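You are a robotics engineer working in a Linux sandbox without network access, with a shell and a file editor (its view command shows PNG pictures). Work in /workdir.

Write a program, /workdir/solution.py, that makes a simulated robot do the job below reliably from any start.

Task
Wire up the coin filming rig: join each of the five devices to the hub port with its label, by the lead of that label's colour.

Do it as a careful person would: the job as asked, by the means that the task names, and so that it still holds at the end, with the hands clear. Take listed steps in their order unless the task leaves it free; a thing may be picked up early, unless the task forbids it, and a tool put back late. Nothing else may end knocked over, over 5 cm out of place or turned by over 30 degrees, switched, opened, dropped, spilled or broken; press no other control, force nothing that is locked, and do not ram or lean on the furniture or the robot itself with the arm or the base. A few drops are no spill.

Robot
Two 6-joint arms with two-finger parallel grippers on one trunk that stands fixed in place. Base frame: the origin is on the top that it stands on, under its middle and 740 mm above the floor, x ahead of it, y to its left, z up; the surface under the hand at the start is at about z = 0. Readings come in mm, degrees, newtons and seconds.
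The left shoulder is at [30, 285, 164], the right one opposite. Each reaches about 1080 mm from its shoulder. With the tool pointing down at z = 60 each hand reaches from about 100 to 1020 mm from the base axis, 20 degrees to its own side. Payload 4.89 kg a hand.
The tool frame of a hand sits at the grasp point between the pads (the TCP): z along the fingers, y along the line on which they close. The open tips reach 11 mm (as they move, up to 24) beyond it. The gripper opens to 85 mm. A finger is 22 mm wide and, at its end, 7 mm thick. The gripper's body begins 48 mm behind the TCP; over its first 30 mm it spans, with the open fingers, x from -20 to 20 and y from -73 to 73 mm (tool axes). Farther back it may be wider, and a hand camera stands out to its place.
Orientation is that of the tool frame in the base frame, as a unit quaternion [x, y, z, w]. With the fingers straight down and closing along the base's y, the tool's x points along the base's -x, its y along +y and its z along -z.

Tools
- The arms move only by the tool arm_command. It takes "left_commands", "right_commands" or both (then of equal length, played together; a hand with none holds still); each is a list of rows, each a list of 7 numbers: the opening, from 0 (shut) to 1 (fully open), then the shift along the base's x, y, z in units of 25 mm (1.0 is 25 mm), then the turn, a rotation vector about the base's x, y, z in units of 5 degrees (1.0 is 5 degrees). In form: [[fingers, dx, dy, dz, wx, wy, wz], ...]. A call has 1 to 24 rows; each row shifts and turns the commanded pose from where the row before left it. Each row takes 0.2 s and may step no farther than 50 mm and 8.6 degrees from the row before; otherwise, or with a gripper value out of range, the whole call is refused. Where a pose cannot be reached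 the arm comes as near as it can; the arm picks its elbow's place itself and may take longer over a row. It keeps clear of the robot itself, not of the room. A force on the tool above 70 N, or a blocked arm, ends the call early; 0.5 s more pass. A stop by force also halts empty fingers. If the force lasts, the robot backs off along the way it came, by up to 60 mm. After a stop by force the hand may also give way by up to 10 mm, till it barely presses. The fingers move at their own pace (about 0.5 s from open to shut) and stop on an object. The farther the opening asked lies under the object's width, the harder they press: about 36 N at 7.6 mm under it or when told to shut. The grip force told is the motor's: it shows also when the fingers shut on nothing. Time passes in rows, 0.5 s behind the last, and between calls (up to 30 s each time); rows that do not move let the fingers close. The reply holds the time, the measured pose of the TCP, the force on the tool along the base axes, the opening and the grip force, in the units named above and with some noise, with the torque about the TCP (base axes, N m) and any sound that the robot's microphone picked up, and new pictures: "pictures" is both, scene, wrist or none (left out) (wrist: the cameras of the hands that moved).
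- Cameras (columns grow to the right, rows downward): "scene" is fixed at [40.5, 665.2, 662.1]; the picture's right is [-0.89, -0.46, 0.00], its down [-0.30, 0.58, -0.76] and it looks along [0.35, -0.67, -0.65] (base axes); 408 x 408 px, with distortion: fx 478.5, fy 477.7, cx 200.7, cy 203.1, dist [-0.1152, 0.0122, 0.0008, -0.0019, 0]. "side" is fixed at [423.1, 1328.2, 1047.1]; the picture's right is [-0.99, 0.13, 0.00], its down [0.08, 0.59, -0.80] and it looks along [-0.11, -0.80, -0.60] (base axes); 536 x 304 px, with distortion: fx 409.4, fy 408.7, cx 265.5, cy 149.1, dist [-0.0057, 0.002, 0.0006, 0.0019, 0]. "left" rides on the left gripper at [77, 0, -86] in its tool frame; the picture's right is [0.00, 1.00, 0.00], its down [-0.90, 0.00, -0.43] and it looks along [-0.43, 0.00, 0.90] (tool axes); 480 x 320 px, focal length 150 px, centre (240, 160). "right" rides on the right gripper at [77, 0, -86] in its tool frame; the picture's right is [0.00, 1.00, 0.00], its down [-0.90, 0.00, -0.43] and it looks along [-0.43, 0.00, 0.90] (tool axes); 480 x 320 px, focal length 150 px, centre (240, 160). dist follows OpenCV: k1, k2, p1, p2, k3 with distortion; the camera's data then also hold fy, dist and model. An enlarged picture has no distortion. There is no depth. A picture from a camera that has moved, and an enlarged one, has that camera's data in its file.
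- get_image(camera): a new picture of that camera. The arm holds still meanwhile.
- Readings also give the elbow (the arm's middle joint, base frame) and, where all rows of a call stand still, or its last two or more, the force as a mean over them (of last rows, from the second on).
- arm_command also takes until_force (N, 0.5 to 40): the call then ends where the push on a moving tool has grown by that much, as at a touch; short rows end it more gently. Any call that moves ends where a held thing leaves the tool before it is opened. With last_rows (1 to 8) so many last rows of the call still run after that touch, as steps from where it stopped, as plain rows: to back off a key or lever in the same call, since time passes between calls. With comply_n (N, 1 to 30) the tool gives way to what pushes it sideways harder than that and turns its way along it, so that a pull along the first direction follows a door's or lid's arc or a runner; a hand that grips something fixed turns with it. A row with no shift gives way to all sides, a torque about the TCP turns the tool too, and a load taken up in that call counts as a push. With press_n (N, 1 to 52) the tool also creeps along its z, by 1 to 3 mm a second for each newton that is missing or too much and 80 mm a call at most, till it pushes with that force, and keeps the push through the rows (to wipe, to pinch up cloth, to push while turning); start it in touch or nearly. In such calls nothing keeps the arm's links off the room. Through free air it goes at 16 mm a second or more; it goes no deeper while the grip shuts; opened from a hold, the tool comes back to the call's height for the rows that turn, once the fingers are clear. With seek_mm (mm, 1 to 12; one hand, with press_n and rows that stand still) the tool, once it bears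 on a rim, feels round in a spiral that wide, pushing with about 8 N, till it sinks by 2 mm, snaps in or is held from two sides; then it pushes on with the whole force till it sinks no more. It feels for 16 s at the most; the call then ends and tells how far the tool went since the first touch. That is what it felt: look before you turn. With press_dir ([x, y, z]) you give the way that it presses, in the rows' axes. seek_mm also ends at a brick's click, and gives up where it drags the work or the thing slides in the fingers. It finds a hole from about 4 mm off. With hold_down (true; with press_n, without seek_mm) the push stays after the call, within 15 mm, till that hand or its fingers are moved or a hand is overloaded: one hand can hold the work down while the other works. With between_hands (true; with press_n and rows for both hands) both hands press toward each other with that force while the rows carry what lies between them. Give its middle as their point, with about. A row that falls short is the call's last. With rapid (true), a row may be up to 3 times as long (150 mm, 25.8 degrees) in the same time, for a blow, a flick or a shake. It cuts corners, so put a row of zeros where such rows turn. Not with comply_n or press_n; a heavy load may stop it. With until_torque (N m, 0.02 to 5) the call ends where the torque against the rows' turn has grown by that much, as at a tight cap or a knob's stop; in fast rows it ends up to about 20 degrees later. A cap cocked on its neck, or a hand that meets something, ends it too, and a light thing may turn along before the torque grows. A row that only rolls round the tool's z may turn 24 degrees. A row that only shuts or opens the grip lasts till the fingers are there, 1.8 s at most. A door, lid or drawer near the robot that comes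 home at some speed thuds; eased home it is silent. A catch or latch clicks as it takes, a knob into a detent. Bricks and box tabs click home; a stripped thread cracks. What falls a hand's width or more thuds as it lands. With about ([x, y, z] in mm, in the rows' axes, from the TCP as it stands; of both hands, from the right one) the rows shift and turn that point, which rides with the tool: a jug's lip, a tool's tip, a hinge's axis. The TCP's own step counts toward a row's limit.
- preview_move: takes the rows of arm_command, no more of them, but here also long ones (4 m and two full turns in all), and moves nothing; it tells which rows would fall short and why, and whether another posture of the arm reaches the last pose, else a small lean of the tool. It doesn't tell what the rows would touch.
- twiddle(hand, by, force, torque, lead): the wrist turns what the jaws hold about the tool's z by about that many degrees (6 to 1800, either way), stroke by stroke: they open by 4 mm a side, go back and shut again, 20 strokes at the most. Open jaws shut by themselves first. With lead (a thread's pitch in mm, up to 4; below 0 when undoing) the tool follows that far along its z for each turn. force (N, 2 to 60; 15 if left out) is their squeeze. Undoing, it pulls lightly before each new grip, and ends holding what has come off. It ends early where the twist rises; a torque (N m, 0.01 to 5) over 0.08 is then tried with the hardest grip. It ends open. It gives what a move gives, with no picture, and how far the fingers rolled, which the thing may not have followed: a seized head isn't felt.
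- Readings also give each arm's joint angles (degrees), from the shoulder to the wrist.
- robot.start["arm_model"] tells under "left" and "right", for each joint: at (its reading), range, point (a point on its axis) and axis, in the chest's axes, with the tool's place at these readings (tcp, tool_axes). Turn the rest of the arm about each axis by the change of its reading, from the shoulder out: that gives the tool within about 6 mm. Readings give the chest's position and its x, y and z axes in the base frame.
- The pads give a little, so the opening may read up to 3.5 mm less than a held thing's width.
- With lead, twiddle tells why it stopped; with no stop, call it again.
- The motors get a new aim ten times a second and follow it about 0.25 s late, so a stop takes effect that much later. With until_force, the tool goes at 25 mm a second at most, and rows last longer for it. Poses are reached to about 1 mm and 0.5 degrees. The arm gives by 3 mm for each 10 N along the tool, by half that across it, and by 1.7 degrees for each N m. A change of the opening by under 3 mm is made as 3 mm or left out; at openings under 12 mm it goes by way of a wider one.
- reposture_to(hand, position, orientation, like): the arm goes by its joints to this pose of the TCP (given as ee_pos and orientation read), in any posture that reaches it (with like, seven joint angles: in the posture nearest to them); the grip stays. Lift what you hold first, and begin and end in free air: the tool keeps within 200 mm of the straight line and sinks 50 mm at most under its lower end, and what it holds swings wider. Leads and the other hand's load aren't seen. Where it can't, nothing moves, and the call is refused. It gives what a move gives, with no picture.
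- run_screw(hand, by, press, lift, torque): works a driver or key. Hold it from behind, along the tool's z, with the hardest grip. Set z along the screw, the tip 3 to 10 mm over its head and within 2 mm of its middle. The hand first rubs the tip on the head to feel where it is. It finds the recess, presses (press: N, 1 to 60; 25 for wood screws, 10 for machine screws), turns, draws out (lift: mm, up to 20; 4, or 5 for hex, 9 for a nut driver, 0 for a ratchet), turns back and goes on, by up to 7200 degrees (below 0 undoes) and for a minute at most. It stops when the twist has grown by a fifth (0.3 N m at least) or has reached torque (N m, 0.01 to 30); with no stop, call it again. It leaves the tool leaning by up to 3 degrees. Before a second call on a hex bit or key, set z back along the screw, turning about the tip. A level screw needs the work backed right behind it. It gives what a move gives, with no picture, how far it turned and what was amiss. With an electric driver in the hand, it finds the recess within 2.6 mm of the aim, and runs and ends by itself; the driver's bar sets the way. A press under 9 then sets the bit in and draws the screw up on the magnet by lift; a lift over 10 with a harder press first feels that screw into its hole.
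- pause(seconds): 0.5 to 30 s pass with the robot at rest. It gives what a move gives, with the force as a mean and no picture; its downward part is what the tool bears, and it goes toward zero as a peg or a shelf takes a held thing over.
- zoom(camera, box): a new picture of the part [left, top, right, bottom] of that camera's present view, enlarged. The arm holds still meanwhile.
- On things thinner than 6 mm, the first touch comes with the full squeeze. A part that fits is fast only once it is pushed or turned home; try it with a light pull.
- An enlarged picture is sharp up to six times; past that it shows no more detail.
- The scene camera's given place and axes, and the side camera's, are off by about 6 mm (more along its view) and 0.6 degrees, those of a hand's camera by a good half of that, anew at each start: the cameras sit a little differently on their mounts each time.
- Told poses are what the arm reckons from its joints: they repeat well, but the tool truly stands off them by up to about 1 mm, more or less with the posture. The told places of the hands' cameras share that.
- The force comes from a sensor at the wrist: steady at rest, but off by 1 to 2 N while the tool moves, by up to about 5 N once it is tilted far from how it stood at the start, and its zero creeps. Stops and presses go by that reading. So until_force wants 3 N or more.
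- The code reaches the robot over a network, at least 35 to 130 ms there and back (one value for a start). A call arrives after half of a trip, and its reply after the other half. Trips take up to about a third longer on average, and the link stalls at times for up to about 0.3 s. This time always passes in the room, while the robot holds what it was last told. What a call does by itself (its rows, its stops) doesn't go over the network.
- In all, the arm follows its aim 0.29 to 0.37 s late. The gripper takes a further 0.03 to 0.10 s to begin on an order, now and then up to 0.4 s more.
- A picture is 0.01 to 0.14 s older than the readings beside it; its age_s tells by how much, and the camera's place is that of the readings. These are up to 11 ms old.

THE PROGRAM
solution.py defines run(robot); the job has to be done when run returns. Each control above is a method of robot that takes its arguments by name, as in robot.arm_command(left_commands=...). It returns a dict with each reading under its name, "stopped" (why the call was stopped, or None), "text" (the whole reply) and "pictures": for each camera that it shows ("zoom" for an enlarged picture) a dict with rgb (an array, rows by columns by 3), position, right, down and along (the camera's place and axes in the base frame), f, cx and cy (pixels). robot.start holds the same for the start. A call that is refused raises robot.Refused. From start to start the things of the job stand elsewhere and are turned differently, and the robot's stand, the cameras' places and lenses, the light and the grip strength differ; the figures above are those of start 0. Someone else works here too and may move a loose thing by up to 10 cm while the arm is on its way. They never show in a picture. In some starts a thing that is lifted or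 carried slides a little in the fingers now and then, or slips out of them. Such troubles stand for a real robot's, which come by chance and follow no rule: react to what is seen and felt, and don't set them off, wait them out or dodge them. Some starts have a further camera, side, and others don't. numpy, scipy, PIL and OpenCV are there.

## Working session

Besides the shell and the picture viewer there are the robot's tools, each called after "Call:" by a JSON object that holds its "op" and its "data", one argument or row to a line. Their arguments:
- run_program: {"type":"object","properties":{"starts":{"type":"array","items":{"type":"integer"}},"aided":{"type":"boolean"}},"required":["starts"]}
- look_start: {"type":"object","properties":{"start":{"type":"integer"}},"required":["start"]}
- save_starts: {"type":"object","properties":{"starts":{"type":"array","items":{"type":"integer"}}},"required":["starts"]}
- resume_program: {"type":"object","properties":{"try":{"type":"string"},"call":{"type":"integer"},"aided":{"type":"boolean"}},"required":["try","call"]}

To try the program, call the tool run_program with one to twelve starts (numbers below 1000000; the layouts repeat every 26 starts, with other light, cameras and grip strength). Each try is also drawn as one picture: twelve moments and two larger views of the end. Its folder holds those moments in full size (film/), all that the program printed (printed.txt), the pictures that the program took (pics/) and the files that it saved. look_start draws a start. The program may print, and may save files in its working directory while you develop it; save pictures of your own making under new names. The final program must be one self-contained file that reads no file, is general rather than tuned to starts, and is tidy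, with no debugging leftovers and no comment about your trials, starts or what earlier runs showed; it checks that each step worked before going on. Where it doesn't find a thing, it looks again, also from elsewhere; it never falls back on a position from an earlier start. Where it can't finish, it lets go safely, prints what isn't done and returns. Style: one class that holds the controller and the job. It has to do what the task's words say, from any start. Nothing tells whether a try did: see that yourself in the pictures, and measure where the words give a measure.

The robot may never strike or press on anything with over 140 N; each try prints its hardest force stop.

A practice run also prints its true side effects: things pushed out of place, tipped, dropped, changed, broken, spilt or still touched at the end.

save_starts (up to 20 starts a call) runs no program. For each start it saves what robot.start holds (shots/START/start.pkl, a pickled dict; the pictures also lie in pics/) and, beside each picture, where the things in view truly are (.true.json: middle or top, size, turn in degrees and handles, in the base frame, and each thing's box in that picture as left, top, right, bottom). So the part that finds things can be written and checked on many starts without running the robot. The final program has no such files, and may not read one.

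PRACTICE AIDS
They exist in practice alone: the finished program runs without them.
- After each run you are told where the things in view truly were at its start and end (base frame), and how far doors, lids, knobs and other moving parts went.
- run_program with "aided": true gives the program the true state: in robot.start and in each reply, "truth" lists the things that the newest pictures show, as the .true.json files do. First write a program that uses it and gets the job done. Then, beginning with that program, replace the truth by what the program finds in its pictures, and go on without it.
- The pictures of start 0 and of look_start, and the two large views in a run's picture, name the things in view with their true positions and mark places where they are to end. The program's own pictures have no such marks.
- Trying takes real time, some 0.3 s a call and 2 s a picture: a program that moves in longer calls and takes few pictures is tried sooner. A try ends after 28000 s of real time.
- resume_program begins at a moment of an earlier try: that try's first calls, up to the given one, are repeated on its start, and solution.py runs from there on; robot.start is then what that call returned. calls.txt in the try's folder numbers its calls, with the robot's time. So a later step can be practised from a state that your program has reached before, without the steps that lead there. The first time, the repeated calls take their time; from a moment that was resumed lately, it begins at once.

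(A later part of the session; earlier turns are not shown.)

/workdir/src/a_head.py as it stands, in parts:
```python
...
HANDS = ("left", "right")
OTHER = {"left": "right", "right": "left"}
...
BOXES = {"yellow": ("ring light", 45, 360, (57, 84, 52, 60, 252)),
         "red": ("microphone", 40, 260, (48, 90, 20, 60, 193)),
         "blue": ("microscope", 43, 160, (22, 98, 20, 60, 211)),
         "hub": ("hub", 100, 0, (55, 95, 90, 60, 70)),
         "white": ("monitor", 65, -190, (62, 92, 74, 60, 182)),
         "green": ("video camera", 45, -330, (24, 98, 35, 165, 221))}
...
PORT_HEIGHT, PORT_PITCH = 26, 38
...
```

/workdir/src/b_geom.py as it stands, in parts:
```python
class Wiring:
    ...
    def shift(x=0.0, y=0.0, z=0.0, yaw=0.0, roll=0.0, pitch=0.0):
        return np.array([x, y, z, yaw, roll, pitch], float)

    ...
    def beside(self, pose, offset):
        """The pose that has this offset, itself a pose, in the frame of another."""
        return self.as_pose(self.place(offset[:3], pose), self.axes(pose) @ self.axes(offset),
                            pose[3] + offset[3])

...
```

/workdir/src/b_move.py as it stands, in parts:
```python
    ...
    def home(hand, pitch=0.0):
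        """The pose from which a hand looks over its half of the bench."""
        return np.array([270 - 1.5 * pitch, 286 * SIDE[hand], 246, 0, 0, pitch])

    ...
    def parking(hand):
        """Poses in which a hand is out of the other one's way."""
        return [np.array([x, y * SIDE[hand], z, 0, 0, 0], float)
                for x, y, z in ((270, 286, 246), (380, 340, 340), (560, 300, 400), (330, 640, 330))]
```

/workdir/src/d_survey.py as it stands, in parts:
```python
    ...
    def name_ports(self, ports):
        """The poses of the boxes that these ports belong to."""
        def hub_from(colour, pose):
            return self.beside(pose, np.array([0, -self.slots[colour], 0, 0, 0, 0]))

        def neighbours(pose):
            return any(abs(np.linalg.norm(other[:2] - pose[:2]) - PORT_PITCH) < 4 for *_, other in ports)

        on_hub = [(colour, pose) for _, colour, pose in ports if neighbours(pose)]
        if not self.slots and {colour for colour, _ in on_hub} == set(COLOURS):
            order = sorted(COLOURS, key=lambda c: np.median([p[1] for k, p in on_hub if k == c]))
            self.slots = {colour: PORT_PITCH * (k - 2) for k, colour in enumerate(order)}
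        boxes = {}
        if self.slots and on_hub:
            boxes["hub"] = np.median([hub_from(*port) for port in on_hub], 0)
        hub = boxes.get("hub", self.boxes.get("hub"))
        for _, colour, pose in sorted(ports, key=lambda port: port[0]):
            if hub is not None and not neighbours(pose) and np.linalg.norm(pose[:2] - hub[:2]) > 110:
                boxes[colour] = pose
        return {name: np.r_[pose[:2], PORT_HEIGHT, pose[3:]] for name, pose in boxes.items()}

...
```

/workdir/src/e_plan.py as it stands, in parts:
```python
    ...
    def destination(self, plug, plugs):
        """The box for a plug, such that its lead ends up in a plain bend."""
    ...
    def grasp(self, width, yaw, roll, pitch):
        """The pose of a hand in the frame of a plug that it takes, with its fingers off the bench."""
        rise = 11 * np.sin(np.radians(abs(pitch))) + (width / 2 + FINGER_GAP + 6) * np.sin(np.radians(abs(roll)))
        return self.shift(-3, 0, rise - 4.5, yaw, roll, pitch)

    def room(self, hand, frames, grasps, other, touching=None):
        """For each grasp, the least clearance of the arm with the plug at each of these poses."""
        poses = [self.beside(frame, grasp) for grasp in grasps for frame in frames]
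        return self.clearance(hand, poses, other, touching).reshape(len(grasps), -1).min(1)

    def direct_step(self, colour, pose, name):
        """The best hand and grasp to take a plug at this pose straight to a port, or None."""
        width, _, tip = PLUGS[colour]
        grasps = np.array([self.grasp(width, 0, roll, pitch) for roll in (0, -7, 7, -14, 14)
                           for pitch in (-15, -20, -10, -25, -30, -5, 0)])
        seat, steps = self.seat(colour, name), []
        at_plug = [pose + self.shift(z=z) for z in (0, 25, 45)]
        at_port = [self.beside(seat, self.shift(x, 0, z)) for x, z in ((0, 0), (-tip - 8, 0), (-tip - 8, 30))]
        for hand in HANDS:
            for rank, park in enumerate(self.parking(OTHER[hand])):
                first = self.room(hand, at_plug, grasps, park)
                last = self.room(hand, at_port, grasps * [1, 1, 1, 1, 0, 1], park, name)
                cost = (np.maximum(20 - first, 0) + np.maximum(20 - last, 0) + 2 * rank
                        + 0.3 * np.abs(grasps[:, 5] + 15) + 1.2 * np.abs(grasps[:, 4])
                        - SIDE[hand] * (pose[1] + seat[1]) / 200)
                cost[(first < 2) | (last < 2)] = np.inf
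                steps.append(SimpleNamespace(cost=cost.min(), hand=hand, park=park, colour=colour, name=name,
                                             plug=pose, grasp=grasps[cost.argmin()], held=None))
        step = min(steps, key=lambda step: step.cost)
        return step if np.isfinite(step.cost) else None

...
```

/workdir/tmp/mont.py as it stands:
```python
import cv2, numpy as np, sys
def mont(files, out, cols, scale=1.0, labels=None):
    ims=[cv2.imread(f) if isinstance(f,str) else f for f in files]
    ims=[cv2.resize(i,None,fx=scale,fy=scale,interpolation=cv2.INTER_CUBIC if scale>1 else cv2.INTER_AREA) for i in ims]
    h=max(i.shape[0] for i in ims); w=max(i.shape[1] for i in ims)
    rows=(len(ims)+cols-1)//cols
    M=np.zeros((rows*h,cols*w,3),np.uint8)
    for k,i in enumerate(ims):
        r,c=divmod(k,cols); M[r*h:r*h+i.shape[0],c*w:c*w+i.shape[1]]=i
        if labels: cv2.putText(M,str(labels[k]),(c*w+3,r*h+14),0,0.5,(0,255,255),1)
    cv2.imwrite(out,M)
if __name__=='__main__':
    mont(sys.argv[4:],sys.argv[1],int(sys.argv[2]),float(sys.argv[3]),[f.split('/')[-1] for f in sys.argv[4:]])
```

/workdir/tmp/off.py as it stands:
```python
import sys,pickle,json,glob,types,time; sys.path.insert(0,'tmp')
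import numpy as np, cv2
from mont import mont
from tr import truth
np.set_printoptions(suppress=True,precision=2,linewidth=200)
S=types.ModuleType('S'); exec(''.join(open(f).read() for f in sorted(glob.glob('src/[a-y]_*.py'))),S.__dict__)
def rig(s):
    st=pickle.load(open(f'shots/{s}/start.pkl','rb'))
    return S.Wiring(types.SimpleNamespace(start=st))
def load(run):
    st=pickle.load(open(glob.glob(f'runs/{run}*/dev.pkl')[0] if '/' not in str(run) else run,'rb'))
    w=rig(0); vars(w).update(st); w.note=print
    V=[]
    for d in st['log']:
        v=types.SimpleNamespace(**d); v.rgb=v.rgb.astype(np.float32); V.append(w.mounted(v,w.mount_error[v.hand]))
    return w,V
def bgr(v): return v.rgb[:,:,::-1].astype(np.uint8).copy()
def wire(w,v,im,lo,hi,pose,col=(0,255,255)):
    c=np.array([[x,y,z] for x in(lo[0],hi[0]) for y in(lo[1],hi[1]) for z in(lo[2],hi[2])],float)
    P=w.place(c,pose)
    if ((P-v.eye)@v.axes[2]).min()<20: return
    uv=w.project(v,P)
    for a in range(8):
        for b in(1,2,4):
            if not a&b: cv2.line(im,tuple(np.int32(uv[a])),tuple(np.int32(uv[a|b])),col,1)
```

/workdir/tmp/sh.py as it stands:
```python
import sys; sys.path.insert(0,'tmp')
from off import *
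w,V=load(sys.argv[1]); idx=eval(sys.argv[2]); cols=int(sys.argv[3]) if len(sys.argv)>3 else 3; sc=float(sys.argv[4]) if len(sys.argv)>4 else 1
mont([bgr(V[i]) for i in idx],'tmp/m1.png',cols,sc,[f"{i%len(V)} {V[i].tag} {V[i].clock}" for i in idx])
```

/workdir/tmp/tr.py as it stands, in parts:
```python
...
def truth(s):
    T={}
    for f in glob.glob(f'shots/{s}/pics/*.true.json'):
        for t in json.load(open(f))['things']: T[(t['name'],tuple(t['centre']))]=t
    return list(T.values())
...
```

```bash
cd /workdir; head -20 runs/021_start0/printed.txt; python3 tmp/sh.py 021 'range(6,14)' 4 0.8
```

```text
[38] {'h': [408, -38, -2], 'y': [388, 324, 18], 'r': [407, 224, 0], 'b': [408, 125, -1], 'g': [404, -368, -5], 'w': [415, -230, 0]} [415.31 -36.84] {'right'}
[42] plan white hub [ 374. -206.  -55.] 2.2 0.0 ('right', array([  7., -25.]), array([270., 286.]), 15)
[50] plug [ 373.81 -206.46    5.93  -54.09    0.58    1.01] 1.0
[62] port [406.82 -75.82  26.    -1.74] [-0.07  0.33  0.05] 1.0
[62] slip [0.12 0.29] [-0.65 -0.83]
[72] pushed [ 5.18 -1.34 -2.26  0.07 -0.11  0.46]  stopped in row 10 (right hand): the force on the tool change
[79] port [415.3  -77.41  26.    -0.33] [ 8.53 -1.33  1.4 ] 1.0
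[79] slip [1.44 0.34] [-0.65 -0.83]
[79] SETBACK the white plug has slid in the fingers
[92] plan red hub [351. 214.  74.] 2.4 0.0 ('left', array([  0., -30.]), array([ 270., -286.]), 13)
[100] plug [345.79 210.35  10.05  74.49   3.08  -3.31] 1.0
[115] port [409.09   0.93  30.87  -0.51] [-6.66  2.3  -0.18] 1.0
[115] slip [0.21 0.17] [0.46 0.58]
[126] pushed [11.79 -0.99 -1.13 -0.25 -0.16  1.22] snap stopped in row 16 (left hand): the force on the tool changed
[133] plan red red [310. 236.  74.] 2.4 0.0 ('left', array([  0., -15.]), array([ 270., -286.]), -2)
[141] plug [305.87 231.81  12.16  74.59  -1.9    2.37] 0.94
[155] port [410.41 221.82  32.07  -1.11] [ 3.61 -2.04 -0.63] 1.0
[155] slip [0.13 0.12] [0.73 0.57]
[166] pushed [10.24 -1.49 -1.5  -0.05 -0.1   2.14] snap stopped in row 15 (left hand): the force on the tool changed
[173] plan white white [ 326. -217.  -43.] 2.12 0.0 ('right', array([  0., -15.]), array([270., 286.]), -2)
```

View /workdir/tmp/m1.png

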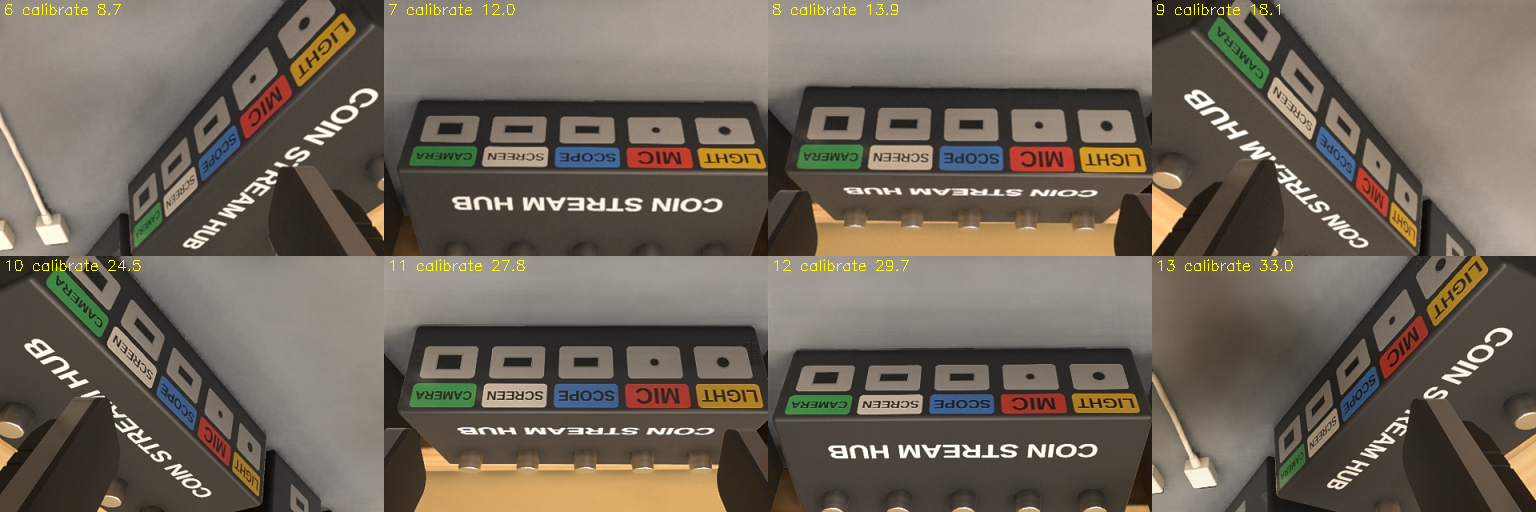

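```bash
cd /workdir; python3 tmp/sh.py 021 'range(28,36)' 4 0.9
```

```text
(no output)
```

View /workdir/tmp/m1.png

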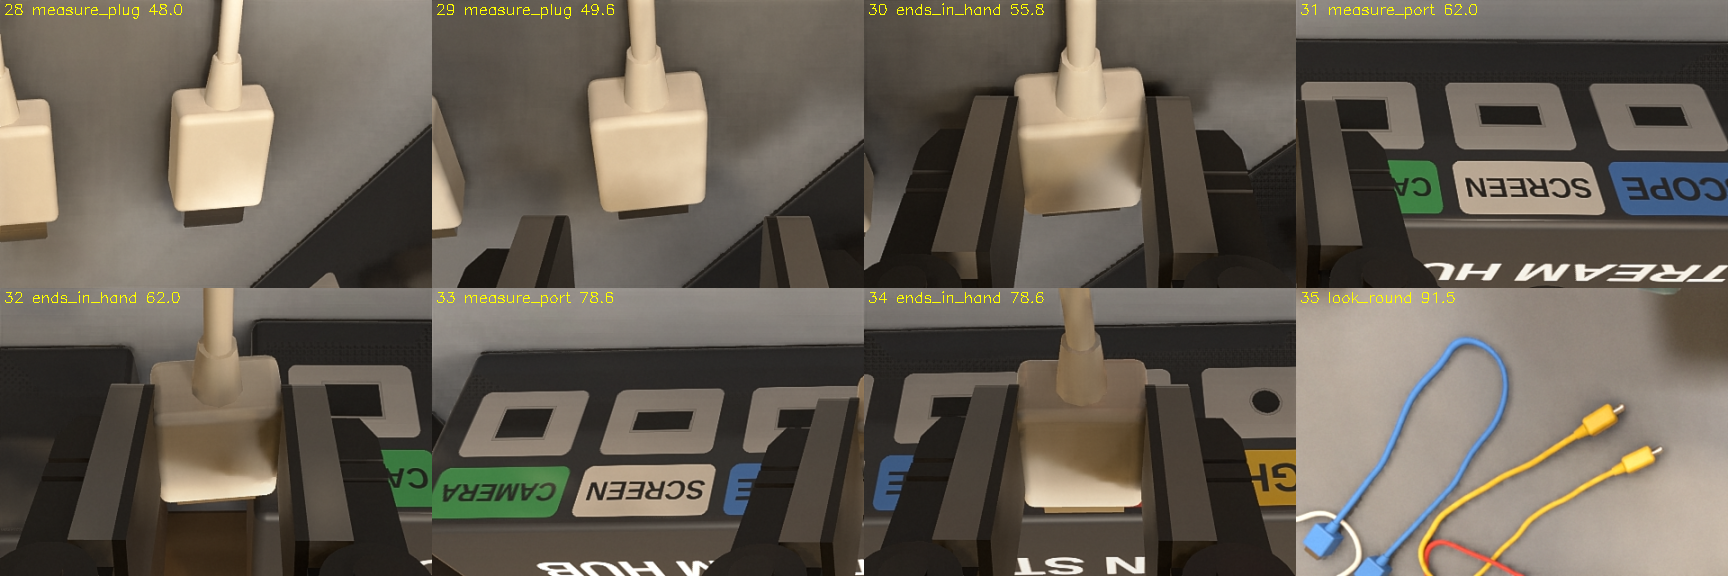

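```bash
cd /workdir; stat -c '%w %y %n' runs/009_start*/solution.py runs/009_start*/film.png runs/019*/solution.py runs/019*/film.png runs/021*/solution.py runs/021*/film.png | awk '{print $2,$5,$7}' | cut -c1-8,19-27,38-; nproc
```

```text
03:55:58 03:55:58 runs/009_start0/solution.py
03:55:32 03:55:32 runs/009_start1/solution.py
03:56:23 03:56:23 runs/009_start10/solution.py
03:55:58 03:55:58 runs/009_start11/solution.py
03:55:57 03:55:57 runs/009_start2/solution.py
03:55:56 03:55:56 runs/009_start3/solution.py
03:56:26 03:56:26 runs/009_start4/solution.py
03:55:31 03:55:31 runs/009_start5/solution.py
03:56:26 03:56:26 runs/009_start6/solution.py
03:55:31 03:55:31 runs/009_start7/solution.py
03:55:31 03:55:31 runs/009_start8/solution.py
03:56:22 03:56:22 runs/009_start9/solution.py
03:56:24 00:00:00 runs/009_start0/film.png
03:55:58 00:00:00 runs/009_start1/film.png
03:56:52 00:00:00 runs/009_start10/film.png
03:56:23 00:00:00 runs/009_start11/film.png
03:56:26 00:00:00 runs/009_start2/film.png
03:56:21 00:00:00 runs/009_start3/film.png
03:56:54 00:00:00 runs/009_start4/film.png
03:55:54 00:00:00 runs/009_start5/film.png
03:56:55 00:00:00 runs/009_start6/film.png
03:55:56 00:00:00 runs/009_start7/film.png
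03:55:56 00:00:00 runs/009_start8/film.png
03:56:50 00:00:00 runs/009_start9/film.png
04:52:13 04:52:13 runs/019_start0/solution.py
04:52:13 04:52:13 runs/019_start11/solution.py
04:53:47 00:00:00 runs/019_start0/film.png
04:54:14 00:00:00 runs/019_start11/film.png
05:01:55 05:01:55 runs/021_start0/solution.py
05:13:30 00:00:00 runs/021_start0/film.png
2
```

```bash
cd /workdir; python3 - <<'E'
p='src/d_survey.py'; s=open(p).read()
s=s.replace("""        return {name: np.r_[pose[:2], PORT_HEIGHT, pose[3:]] for name, pose in boxes.items()}""","""        return boxes""")
open(p,'w').write(s)
p='src/e_plan.py'; s=open(p).read()
s=s.replace("""for roll in (0, -7, 7, -14, 14)
                           for pitch in (-15, -20, -10, -25, -30, -5, 0)])""","""for roll in (0,)
                           for pitch in (-15, -20, -10, -25, -30, -5, 0)])""")
open(p,'w').write(s)
E
cat tmp/tr.py; cat > tmp/lay.py <<'E'
import sys; sys.path.insert(0,'tmp')
from off import *
import re,ast
def layout(s):
    txt=open('tmp/truth.txt').read().split('== start ')[s+1].split('\n')[1:]
    w=rig(s); plugs=[]; devs=[]
    for l in txt:
        if not l.strip(): continue
        o=ast.literal_eval(l.strip())
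        if isinstance(o,tuple): plugs.append(types.SimpleNamespace(colour=o[0].split()[0],pose=np.array([*o[1],(o[3]+90+180)%360-180,0,0]),quality=2.4))
        else: devs.append(o)
    return w,plugs,devs
if __name__=='__main__':
  for s in range(26):
    w,plugs,devs=layout(s); print(s,len(plugs),[(d['name'],d['centre'][:2],d['yaw']) for d in devs])
E
python3 tmp/lay.py
```

```text
import sys,pickle,json,glob; sys.path.insert(0,'tmp')
from vis import *; from mont import mont
np.set_printoptions(suppress=True,precision=2,linewidth=200)
def truth(s):
    T={}
    for f in glob.glob(f'shots/{s}/pics/*.true.json'):
        for t in json.load(open(f))['things']: T[(t['name'],tuple(t['centre']))]=t
    return list(T.values())
if __name__=='__main__':
  S={}; sizes={}
  for s in range(26):
    for t in truth(s):
        if 'size' in t: sizes.setdefault(t['name'],set()).add(tuple(t['size']))
    print(s,sum('plug' in t['name'] for t in truth(s)),end='; ')
  print(sizes)
  for s in range(12):
    d=pickle.load(open(f'runs/009_start{s}/data.pkl','rb'))
    for c in d:
        if c['tag']!='mat': continue
        v=view(c)
        for t in truth(s):
            if 'plug' in t['name']:
                a=np.radians(t['yaw']+90); p=np.array(t['centre'])
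                uv=project(v,p)
                if (uv>20).all() and (uv<[460,300]).all():
                    pa=c['rgb'][int(uv[1])-2:int(uv[1])+3,int(uv[0])-2:int(uv[0])+3].reshape(-1,3)
                    S.setdefault(t['name'],[]).append(np.median(pa,0))
        for nm,p in(('wood',[250,600,0]),('wood',[250,560,0]),('woodR',[300,-525,0]),('mat',[330,330,0]),('mat',[200,-150,0]),('mat',[330,-330,0])):
            uv=project(v,np.array(p,float))
            if (uv>20).all() and (uv<[460,300]).all():
                pa=c['rgb'][int(uv[1])-8:int(uv[1])+8,int(uv[0])-8:int(uv[0])+8].reshape(-1,3)
                S.setdefault(nm,[]).append(np.median(pa,0))
  for k,a in S.items():
    a=np.array(a,np.float32); hsv=cv2.cvtColor(a[None]/255,cv2.COLOR_RGB2HSV)[0]; hsv[:,0]=(hsv[:,0]+30)%360-30
    print(k,len(a),np.median(a,0),'H',np.percentile(hsv[:,0],[0,5,50,95,100]),'S',np.percentile(hsv[:,1],[0,5,50,95,100]),'V',np.percentile(hsv[:,2],[0,5,50,95,100]))
0 10 [('preview monitor', [465.0, -230.0], -90.0)]
1 10 [('preview monitor', [398.0, -134.0], -90.0)]
2 10 [('video camera', [465.0, -320.0], -90.0)]
3 10 [('video microscope', [465.0, 120.0], -90.0)]
4 8 [('microphone', [465.0, 220.0], -90.0), ('video camera', [459.0, -373.0], -86.0), ('video microscope', [465.0, 120.0], -90.0)]
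5 10 [('preview monitor', [465.0, -180.0], -90.0)]
6 10 [('video camera', [427.0, -368.0], -88.0)]
7 10 [('video camera', [459.0, -373.0], -91.0)]
8 10 [('video microscope', [465.0, 70.0], -90.0)]
9 10 [('microphone', [465.0, 320.0], -90.0)]
10 10 [('preview monitor', [465.0, -130.0], -90.0)]
11 10 [('microphone', [465.0, 220.0], -90.0)]
12 8 [('microphone', [465.0, 220.0], -90.0), ('video camera', [459.0, -369.0], -90.0), ('video microscope', [465.0, 120.0], -90.0)]
13 10 [('video microscope', [465.0, 120.0], -90.0)]
14 10 [('video microscope', [465.0, 120.0], -90.0)]
15 10 [('preview monitor', [460.0, -183.0], -95.0)]
16 10 [('ring light', [430.0, 427.0], -87.0)]
17 9 [('preview monitor', [415.0, -230.0], -90.0), ('video camera', [396.0, -387.0], -107.0)]
18 10 [('video camera', [450.0, -384.0], -96.0)]
19 10 [('microphone', [465.0, 320.0], -90.0)]
20 10 [('video camera', [464.0, -376.0], -91.0)]
21 8 [('microphone', [465.0, 220.0], -90.0), ('preview monitor', [465.0, -230.0], -90.0), ('video camera', [438.0, -371.0], -83.0)]
22 10 [('video camera', [465.0, -370.0], -90.0)]
23 10 [('video microscope', [465.0, 120.0], -90.0)]
24 10 [('preview monitor', [465.0, -230.0], -90.0)]
25 8 [('microphone', [465.0, 220.0], -90.0), ('video camera', [443.0, -374.0], -103.0), ('video microscope', [465.0, 120.0], -90.0)]
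```

```bash
cd /workdir; cat >> tmp/lay.py <<'E'
NM={'preview monitor':'white','video camera':'green','video microscope':'blue','microphone':'red','ring light':'yellow'}
def scene(s):
    w,plugs,devs=layout(s); d=devs[0]
    by=min((-90,-40,10,60),key=lambda y:abs(y+S.BOXES[NM[d['name']]][2]-d['centre'][1])); bx=365 if s in(1,17) else 415
    w.bench=np.array([bx,by]); w.boxes={n:np.array([bx,by+S.BOXES[n][2],26,0,0,0.]) for n in S.BOXES}
    for d in devs:
        y=d['yaw']+90; w.boxes[NM[d['name']]]=w.beside(np.array([*d['centre'][:2],26,y,0,0]),w.shift(-50))
    w.slots=dict(yellow=76,red=38,blue=0,white=-38,green=-76); w.note=print
    w.pose={h:w.home(h) for h in S.HANDS}
    return w,plugs
E
cat > tmp/t.py <<'E'
import sys; sys.path.insert(0,'tmp')
from lay import *
for s in range(26):
    w,plugs=scene(s); o=[]
    for p in plugs:
        name=w.destination(p,plugs); st=w.direct_step(p.colour,p.pose,name)
        if st is None or st.cost>14:
            G=np.array([w.grasp(16,y,r,pi) for y in (0,180,-180) for r in (0,-10,10) for pi in (-30,-20,-10,0,10,20,30)])
            fr=[p.pose+w.shift(z=z) for z in (0,25,45)]
            R=np.array([[w.room(h,fr,G,pk) for pk in w.parking(S.OTHER[h])] for h in S.HANDS]).max(1)
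            sc=np.minimum(R,15)-np.abs(G[:,4])*.5-np.abs(G[:,5]+10)*.1-np.abs(G[:,3])/90; i=np.unravel_index(sc.argmax(),sc.shape)
            o.append(f"{p.colour[0]}>{name[0]}{p.pose[[0,1,3]].astype(int).tolist()}:"+(f"{st.hand[0]}{st.grasp[5]:.0f} c{st.cost:.0f}" if st else f"NONE({S.HANDS[i[0]][0]} {G[i[1],3:].astype(int).tolist()} {R[i]:.0f})"))
    print(s,w.bench,*o)
E
time python3 tmp/t.py
```

```text
0 [415 -40] g>g[222, -489, -102]:NONE(l [0, -10, -30] 7) g>h[267, -499, -102]:l-30 c19
1 [365  60] r>r[175, 297, 92]:NONE(l [0, 0, -30] 49) y>y[246, 415, 118]:NONE(l [0, 0, -30] 22)
2 [415  10] g>g[176, -393, -104]:NONE(l [0, -10, -30] 4) g>h[221, -405, -104]:l-30 c21 r>h[370, 195, 114]:NONE(r [0, -10, 30] 13) w>h[359, -168, -109]:NONE(l [0, 10, 10] 16) y>y[105, 312, 107]:NONE(r [0, -10, -30] -6) y>h[149, 326, 107]:NONE(l [0, 10, -30] 44)
3 [415 -40] g>g[174, -441, -98]:NONE(l [0, -10, -30] -9) g>h[219, -447, -98]:NONE(l [0, -10, -30] 8) r>h[356, 117, 78]:l-15 c14 w>h[356, -190, -89]:r-30 c20 y>y[220, 354, 90]:r-15 c23
4 [415 -40]
5 [415  10] g>g[191, -378, -94]:NONE(l [0, -10, -30] 12) g>h[237, -382, -94]:l-30 c16 y>y[172, 396, 118]:NONE(r [0, 10, -30] 10) y>h[213, 417, 118]:r-30 c18
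6 [415 -40] g>g[259, -332, -79]:l-10 c31 y>y[144, 285, 127]:NONE(l [0, 0, -30] 49)
7 [415 -40] g>g[259, -505, -78]:NONE(r [0, -10, 0] 37) g>h[304, -495, -78]:l-15 c18 r>h[364, 190, 113]:NONE(l [0, -10, 20] 16) w>h[373, -368, -91]:NONE(l [0, 10, -10] -1) y>y[181, 346, 103]:NONE(l [0, 10, -30] 44)
8 [415 -90] g>g[224, -391, -57]:NONE(l [0, -10, 20] 16) g>h[263, -366, -57]:NONE(l [0, 0, 20] 17) w>h[359, -326, -107]:NONE(l [0, 10, 0] 13)
9 [415  60] g>g[93, -260, -118]:NONE(l [0, 0, -30] 26) g>h[134, -281, -118]:NONE(l [0, 0, -30] 2) r>h[383, 355, 88]:NONE(l [0, -10, -10] -2) y>y[236, 416, 117]:r-20 c37
10 [415  60] g>g[136, -318, -56]:NONE(l [0, 0, -30] -6) g>h[174, -292, -56]:NONE(l [-180, 10, -10] 7) w>h[377, -240, -92]:NONE(l [0, 10, -10] -0)
11 [415 -40] g>g[208, -337, -65]:NONE(l [0, -10, -10] 10) r>h[378, 136, 80]:NONE(l [0, -10, -10] 1) y>y[206, 363, 54]:NONE(r [0, 10, 20] 5) y>h[244, 336, 54]:r-30 c21
12 [415 -40] r>h[357, 240, 126]:l0 c27
13 [415 -40] g>g[263, -374, -110]:l-15 c20 w>h[356, -177, -107]:NONE(l [0, 10, 0] 15) y>y[113, 305, 85]:NONE(r [0, 0, -30] 10)
14 [415 -40] g>g[245, -409, -105]:l-20 c41
15 [415  10] g>g[280, -370, -70]:l-15 c24 y>y[134, 304, 124]:NONE(l [0, 0, -30] 49)
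16 [415  60]
17 [365 -40] b>b[310, -53, -110]:NONE(l [0, 10, 10] 16) g>g[256, -496, -100]:NONE(r [0, -10, -10] 31) w>h[305, -279, -89]:NONE(l [0, 10, -10] 16) y>y[260, 307, 100]:r-5 c20 y>h[305, 315, 100]:NONE(l [0, -10, -10] 14)
18 [415 -40] g>g[134, -321, -96]:NONE(l [0, 0, -30] -17) w>h[369, -177, -66]:r-30 c19 y>y[288, 406, 66]:NONE(l [0, 0, 10] 21)
19 [415  60] g>g[198, -349, -66]:NONE(l [0, -10, -30] 3) y>h[374, 486, 71]:NONE(l [0, 0, 30] 16)
20 [415 -40] g>g[156, -343, -107]:NONE(l [0, -10, -10] -15)
21 [415 -40] y>y[199, 359, 85]:r-25 c44
22 [415 -40] g>g[263, -449, -74]:NONE(r [0, -10, 0] 31) g>h[307, -436, -74]:l-15 c21 r>h[354, 262, 87]:l-15 c15 y>y[94, 272, 123]:NONE(l [0, 0, -30] 49)
23 [415 -40] g>h[365, -440, -109]:r-10 c15 r>h[353, 193, 129]:NONE(l [-180, 0, -10] 17) y>y[240, 425, 77]:NONE(l [-180, -10, -30] 44) y>h[285, 415, 77]:r-30 c23
24 [415 -40] b>h[139, -30, -61]:l-25 c18 w>h[376, -261, -74]:NONE(l [0, 10, -20] 5) y>y[138, 315, 108]:NONE(l [0, 10, -30] 44)
25 [415 -40] r>h[361, 181, 95]:NONE(l [0, -10, -10] 11) w>h[367, -268, -107]:NONE(l [0, 10, 20] 11) y>y[203, 310, 94]:r-15 c23
real	0m41.979s
user	0m40.163s
sys	0m1.919s
```

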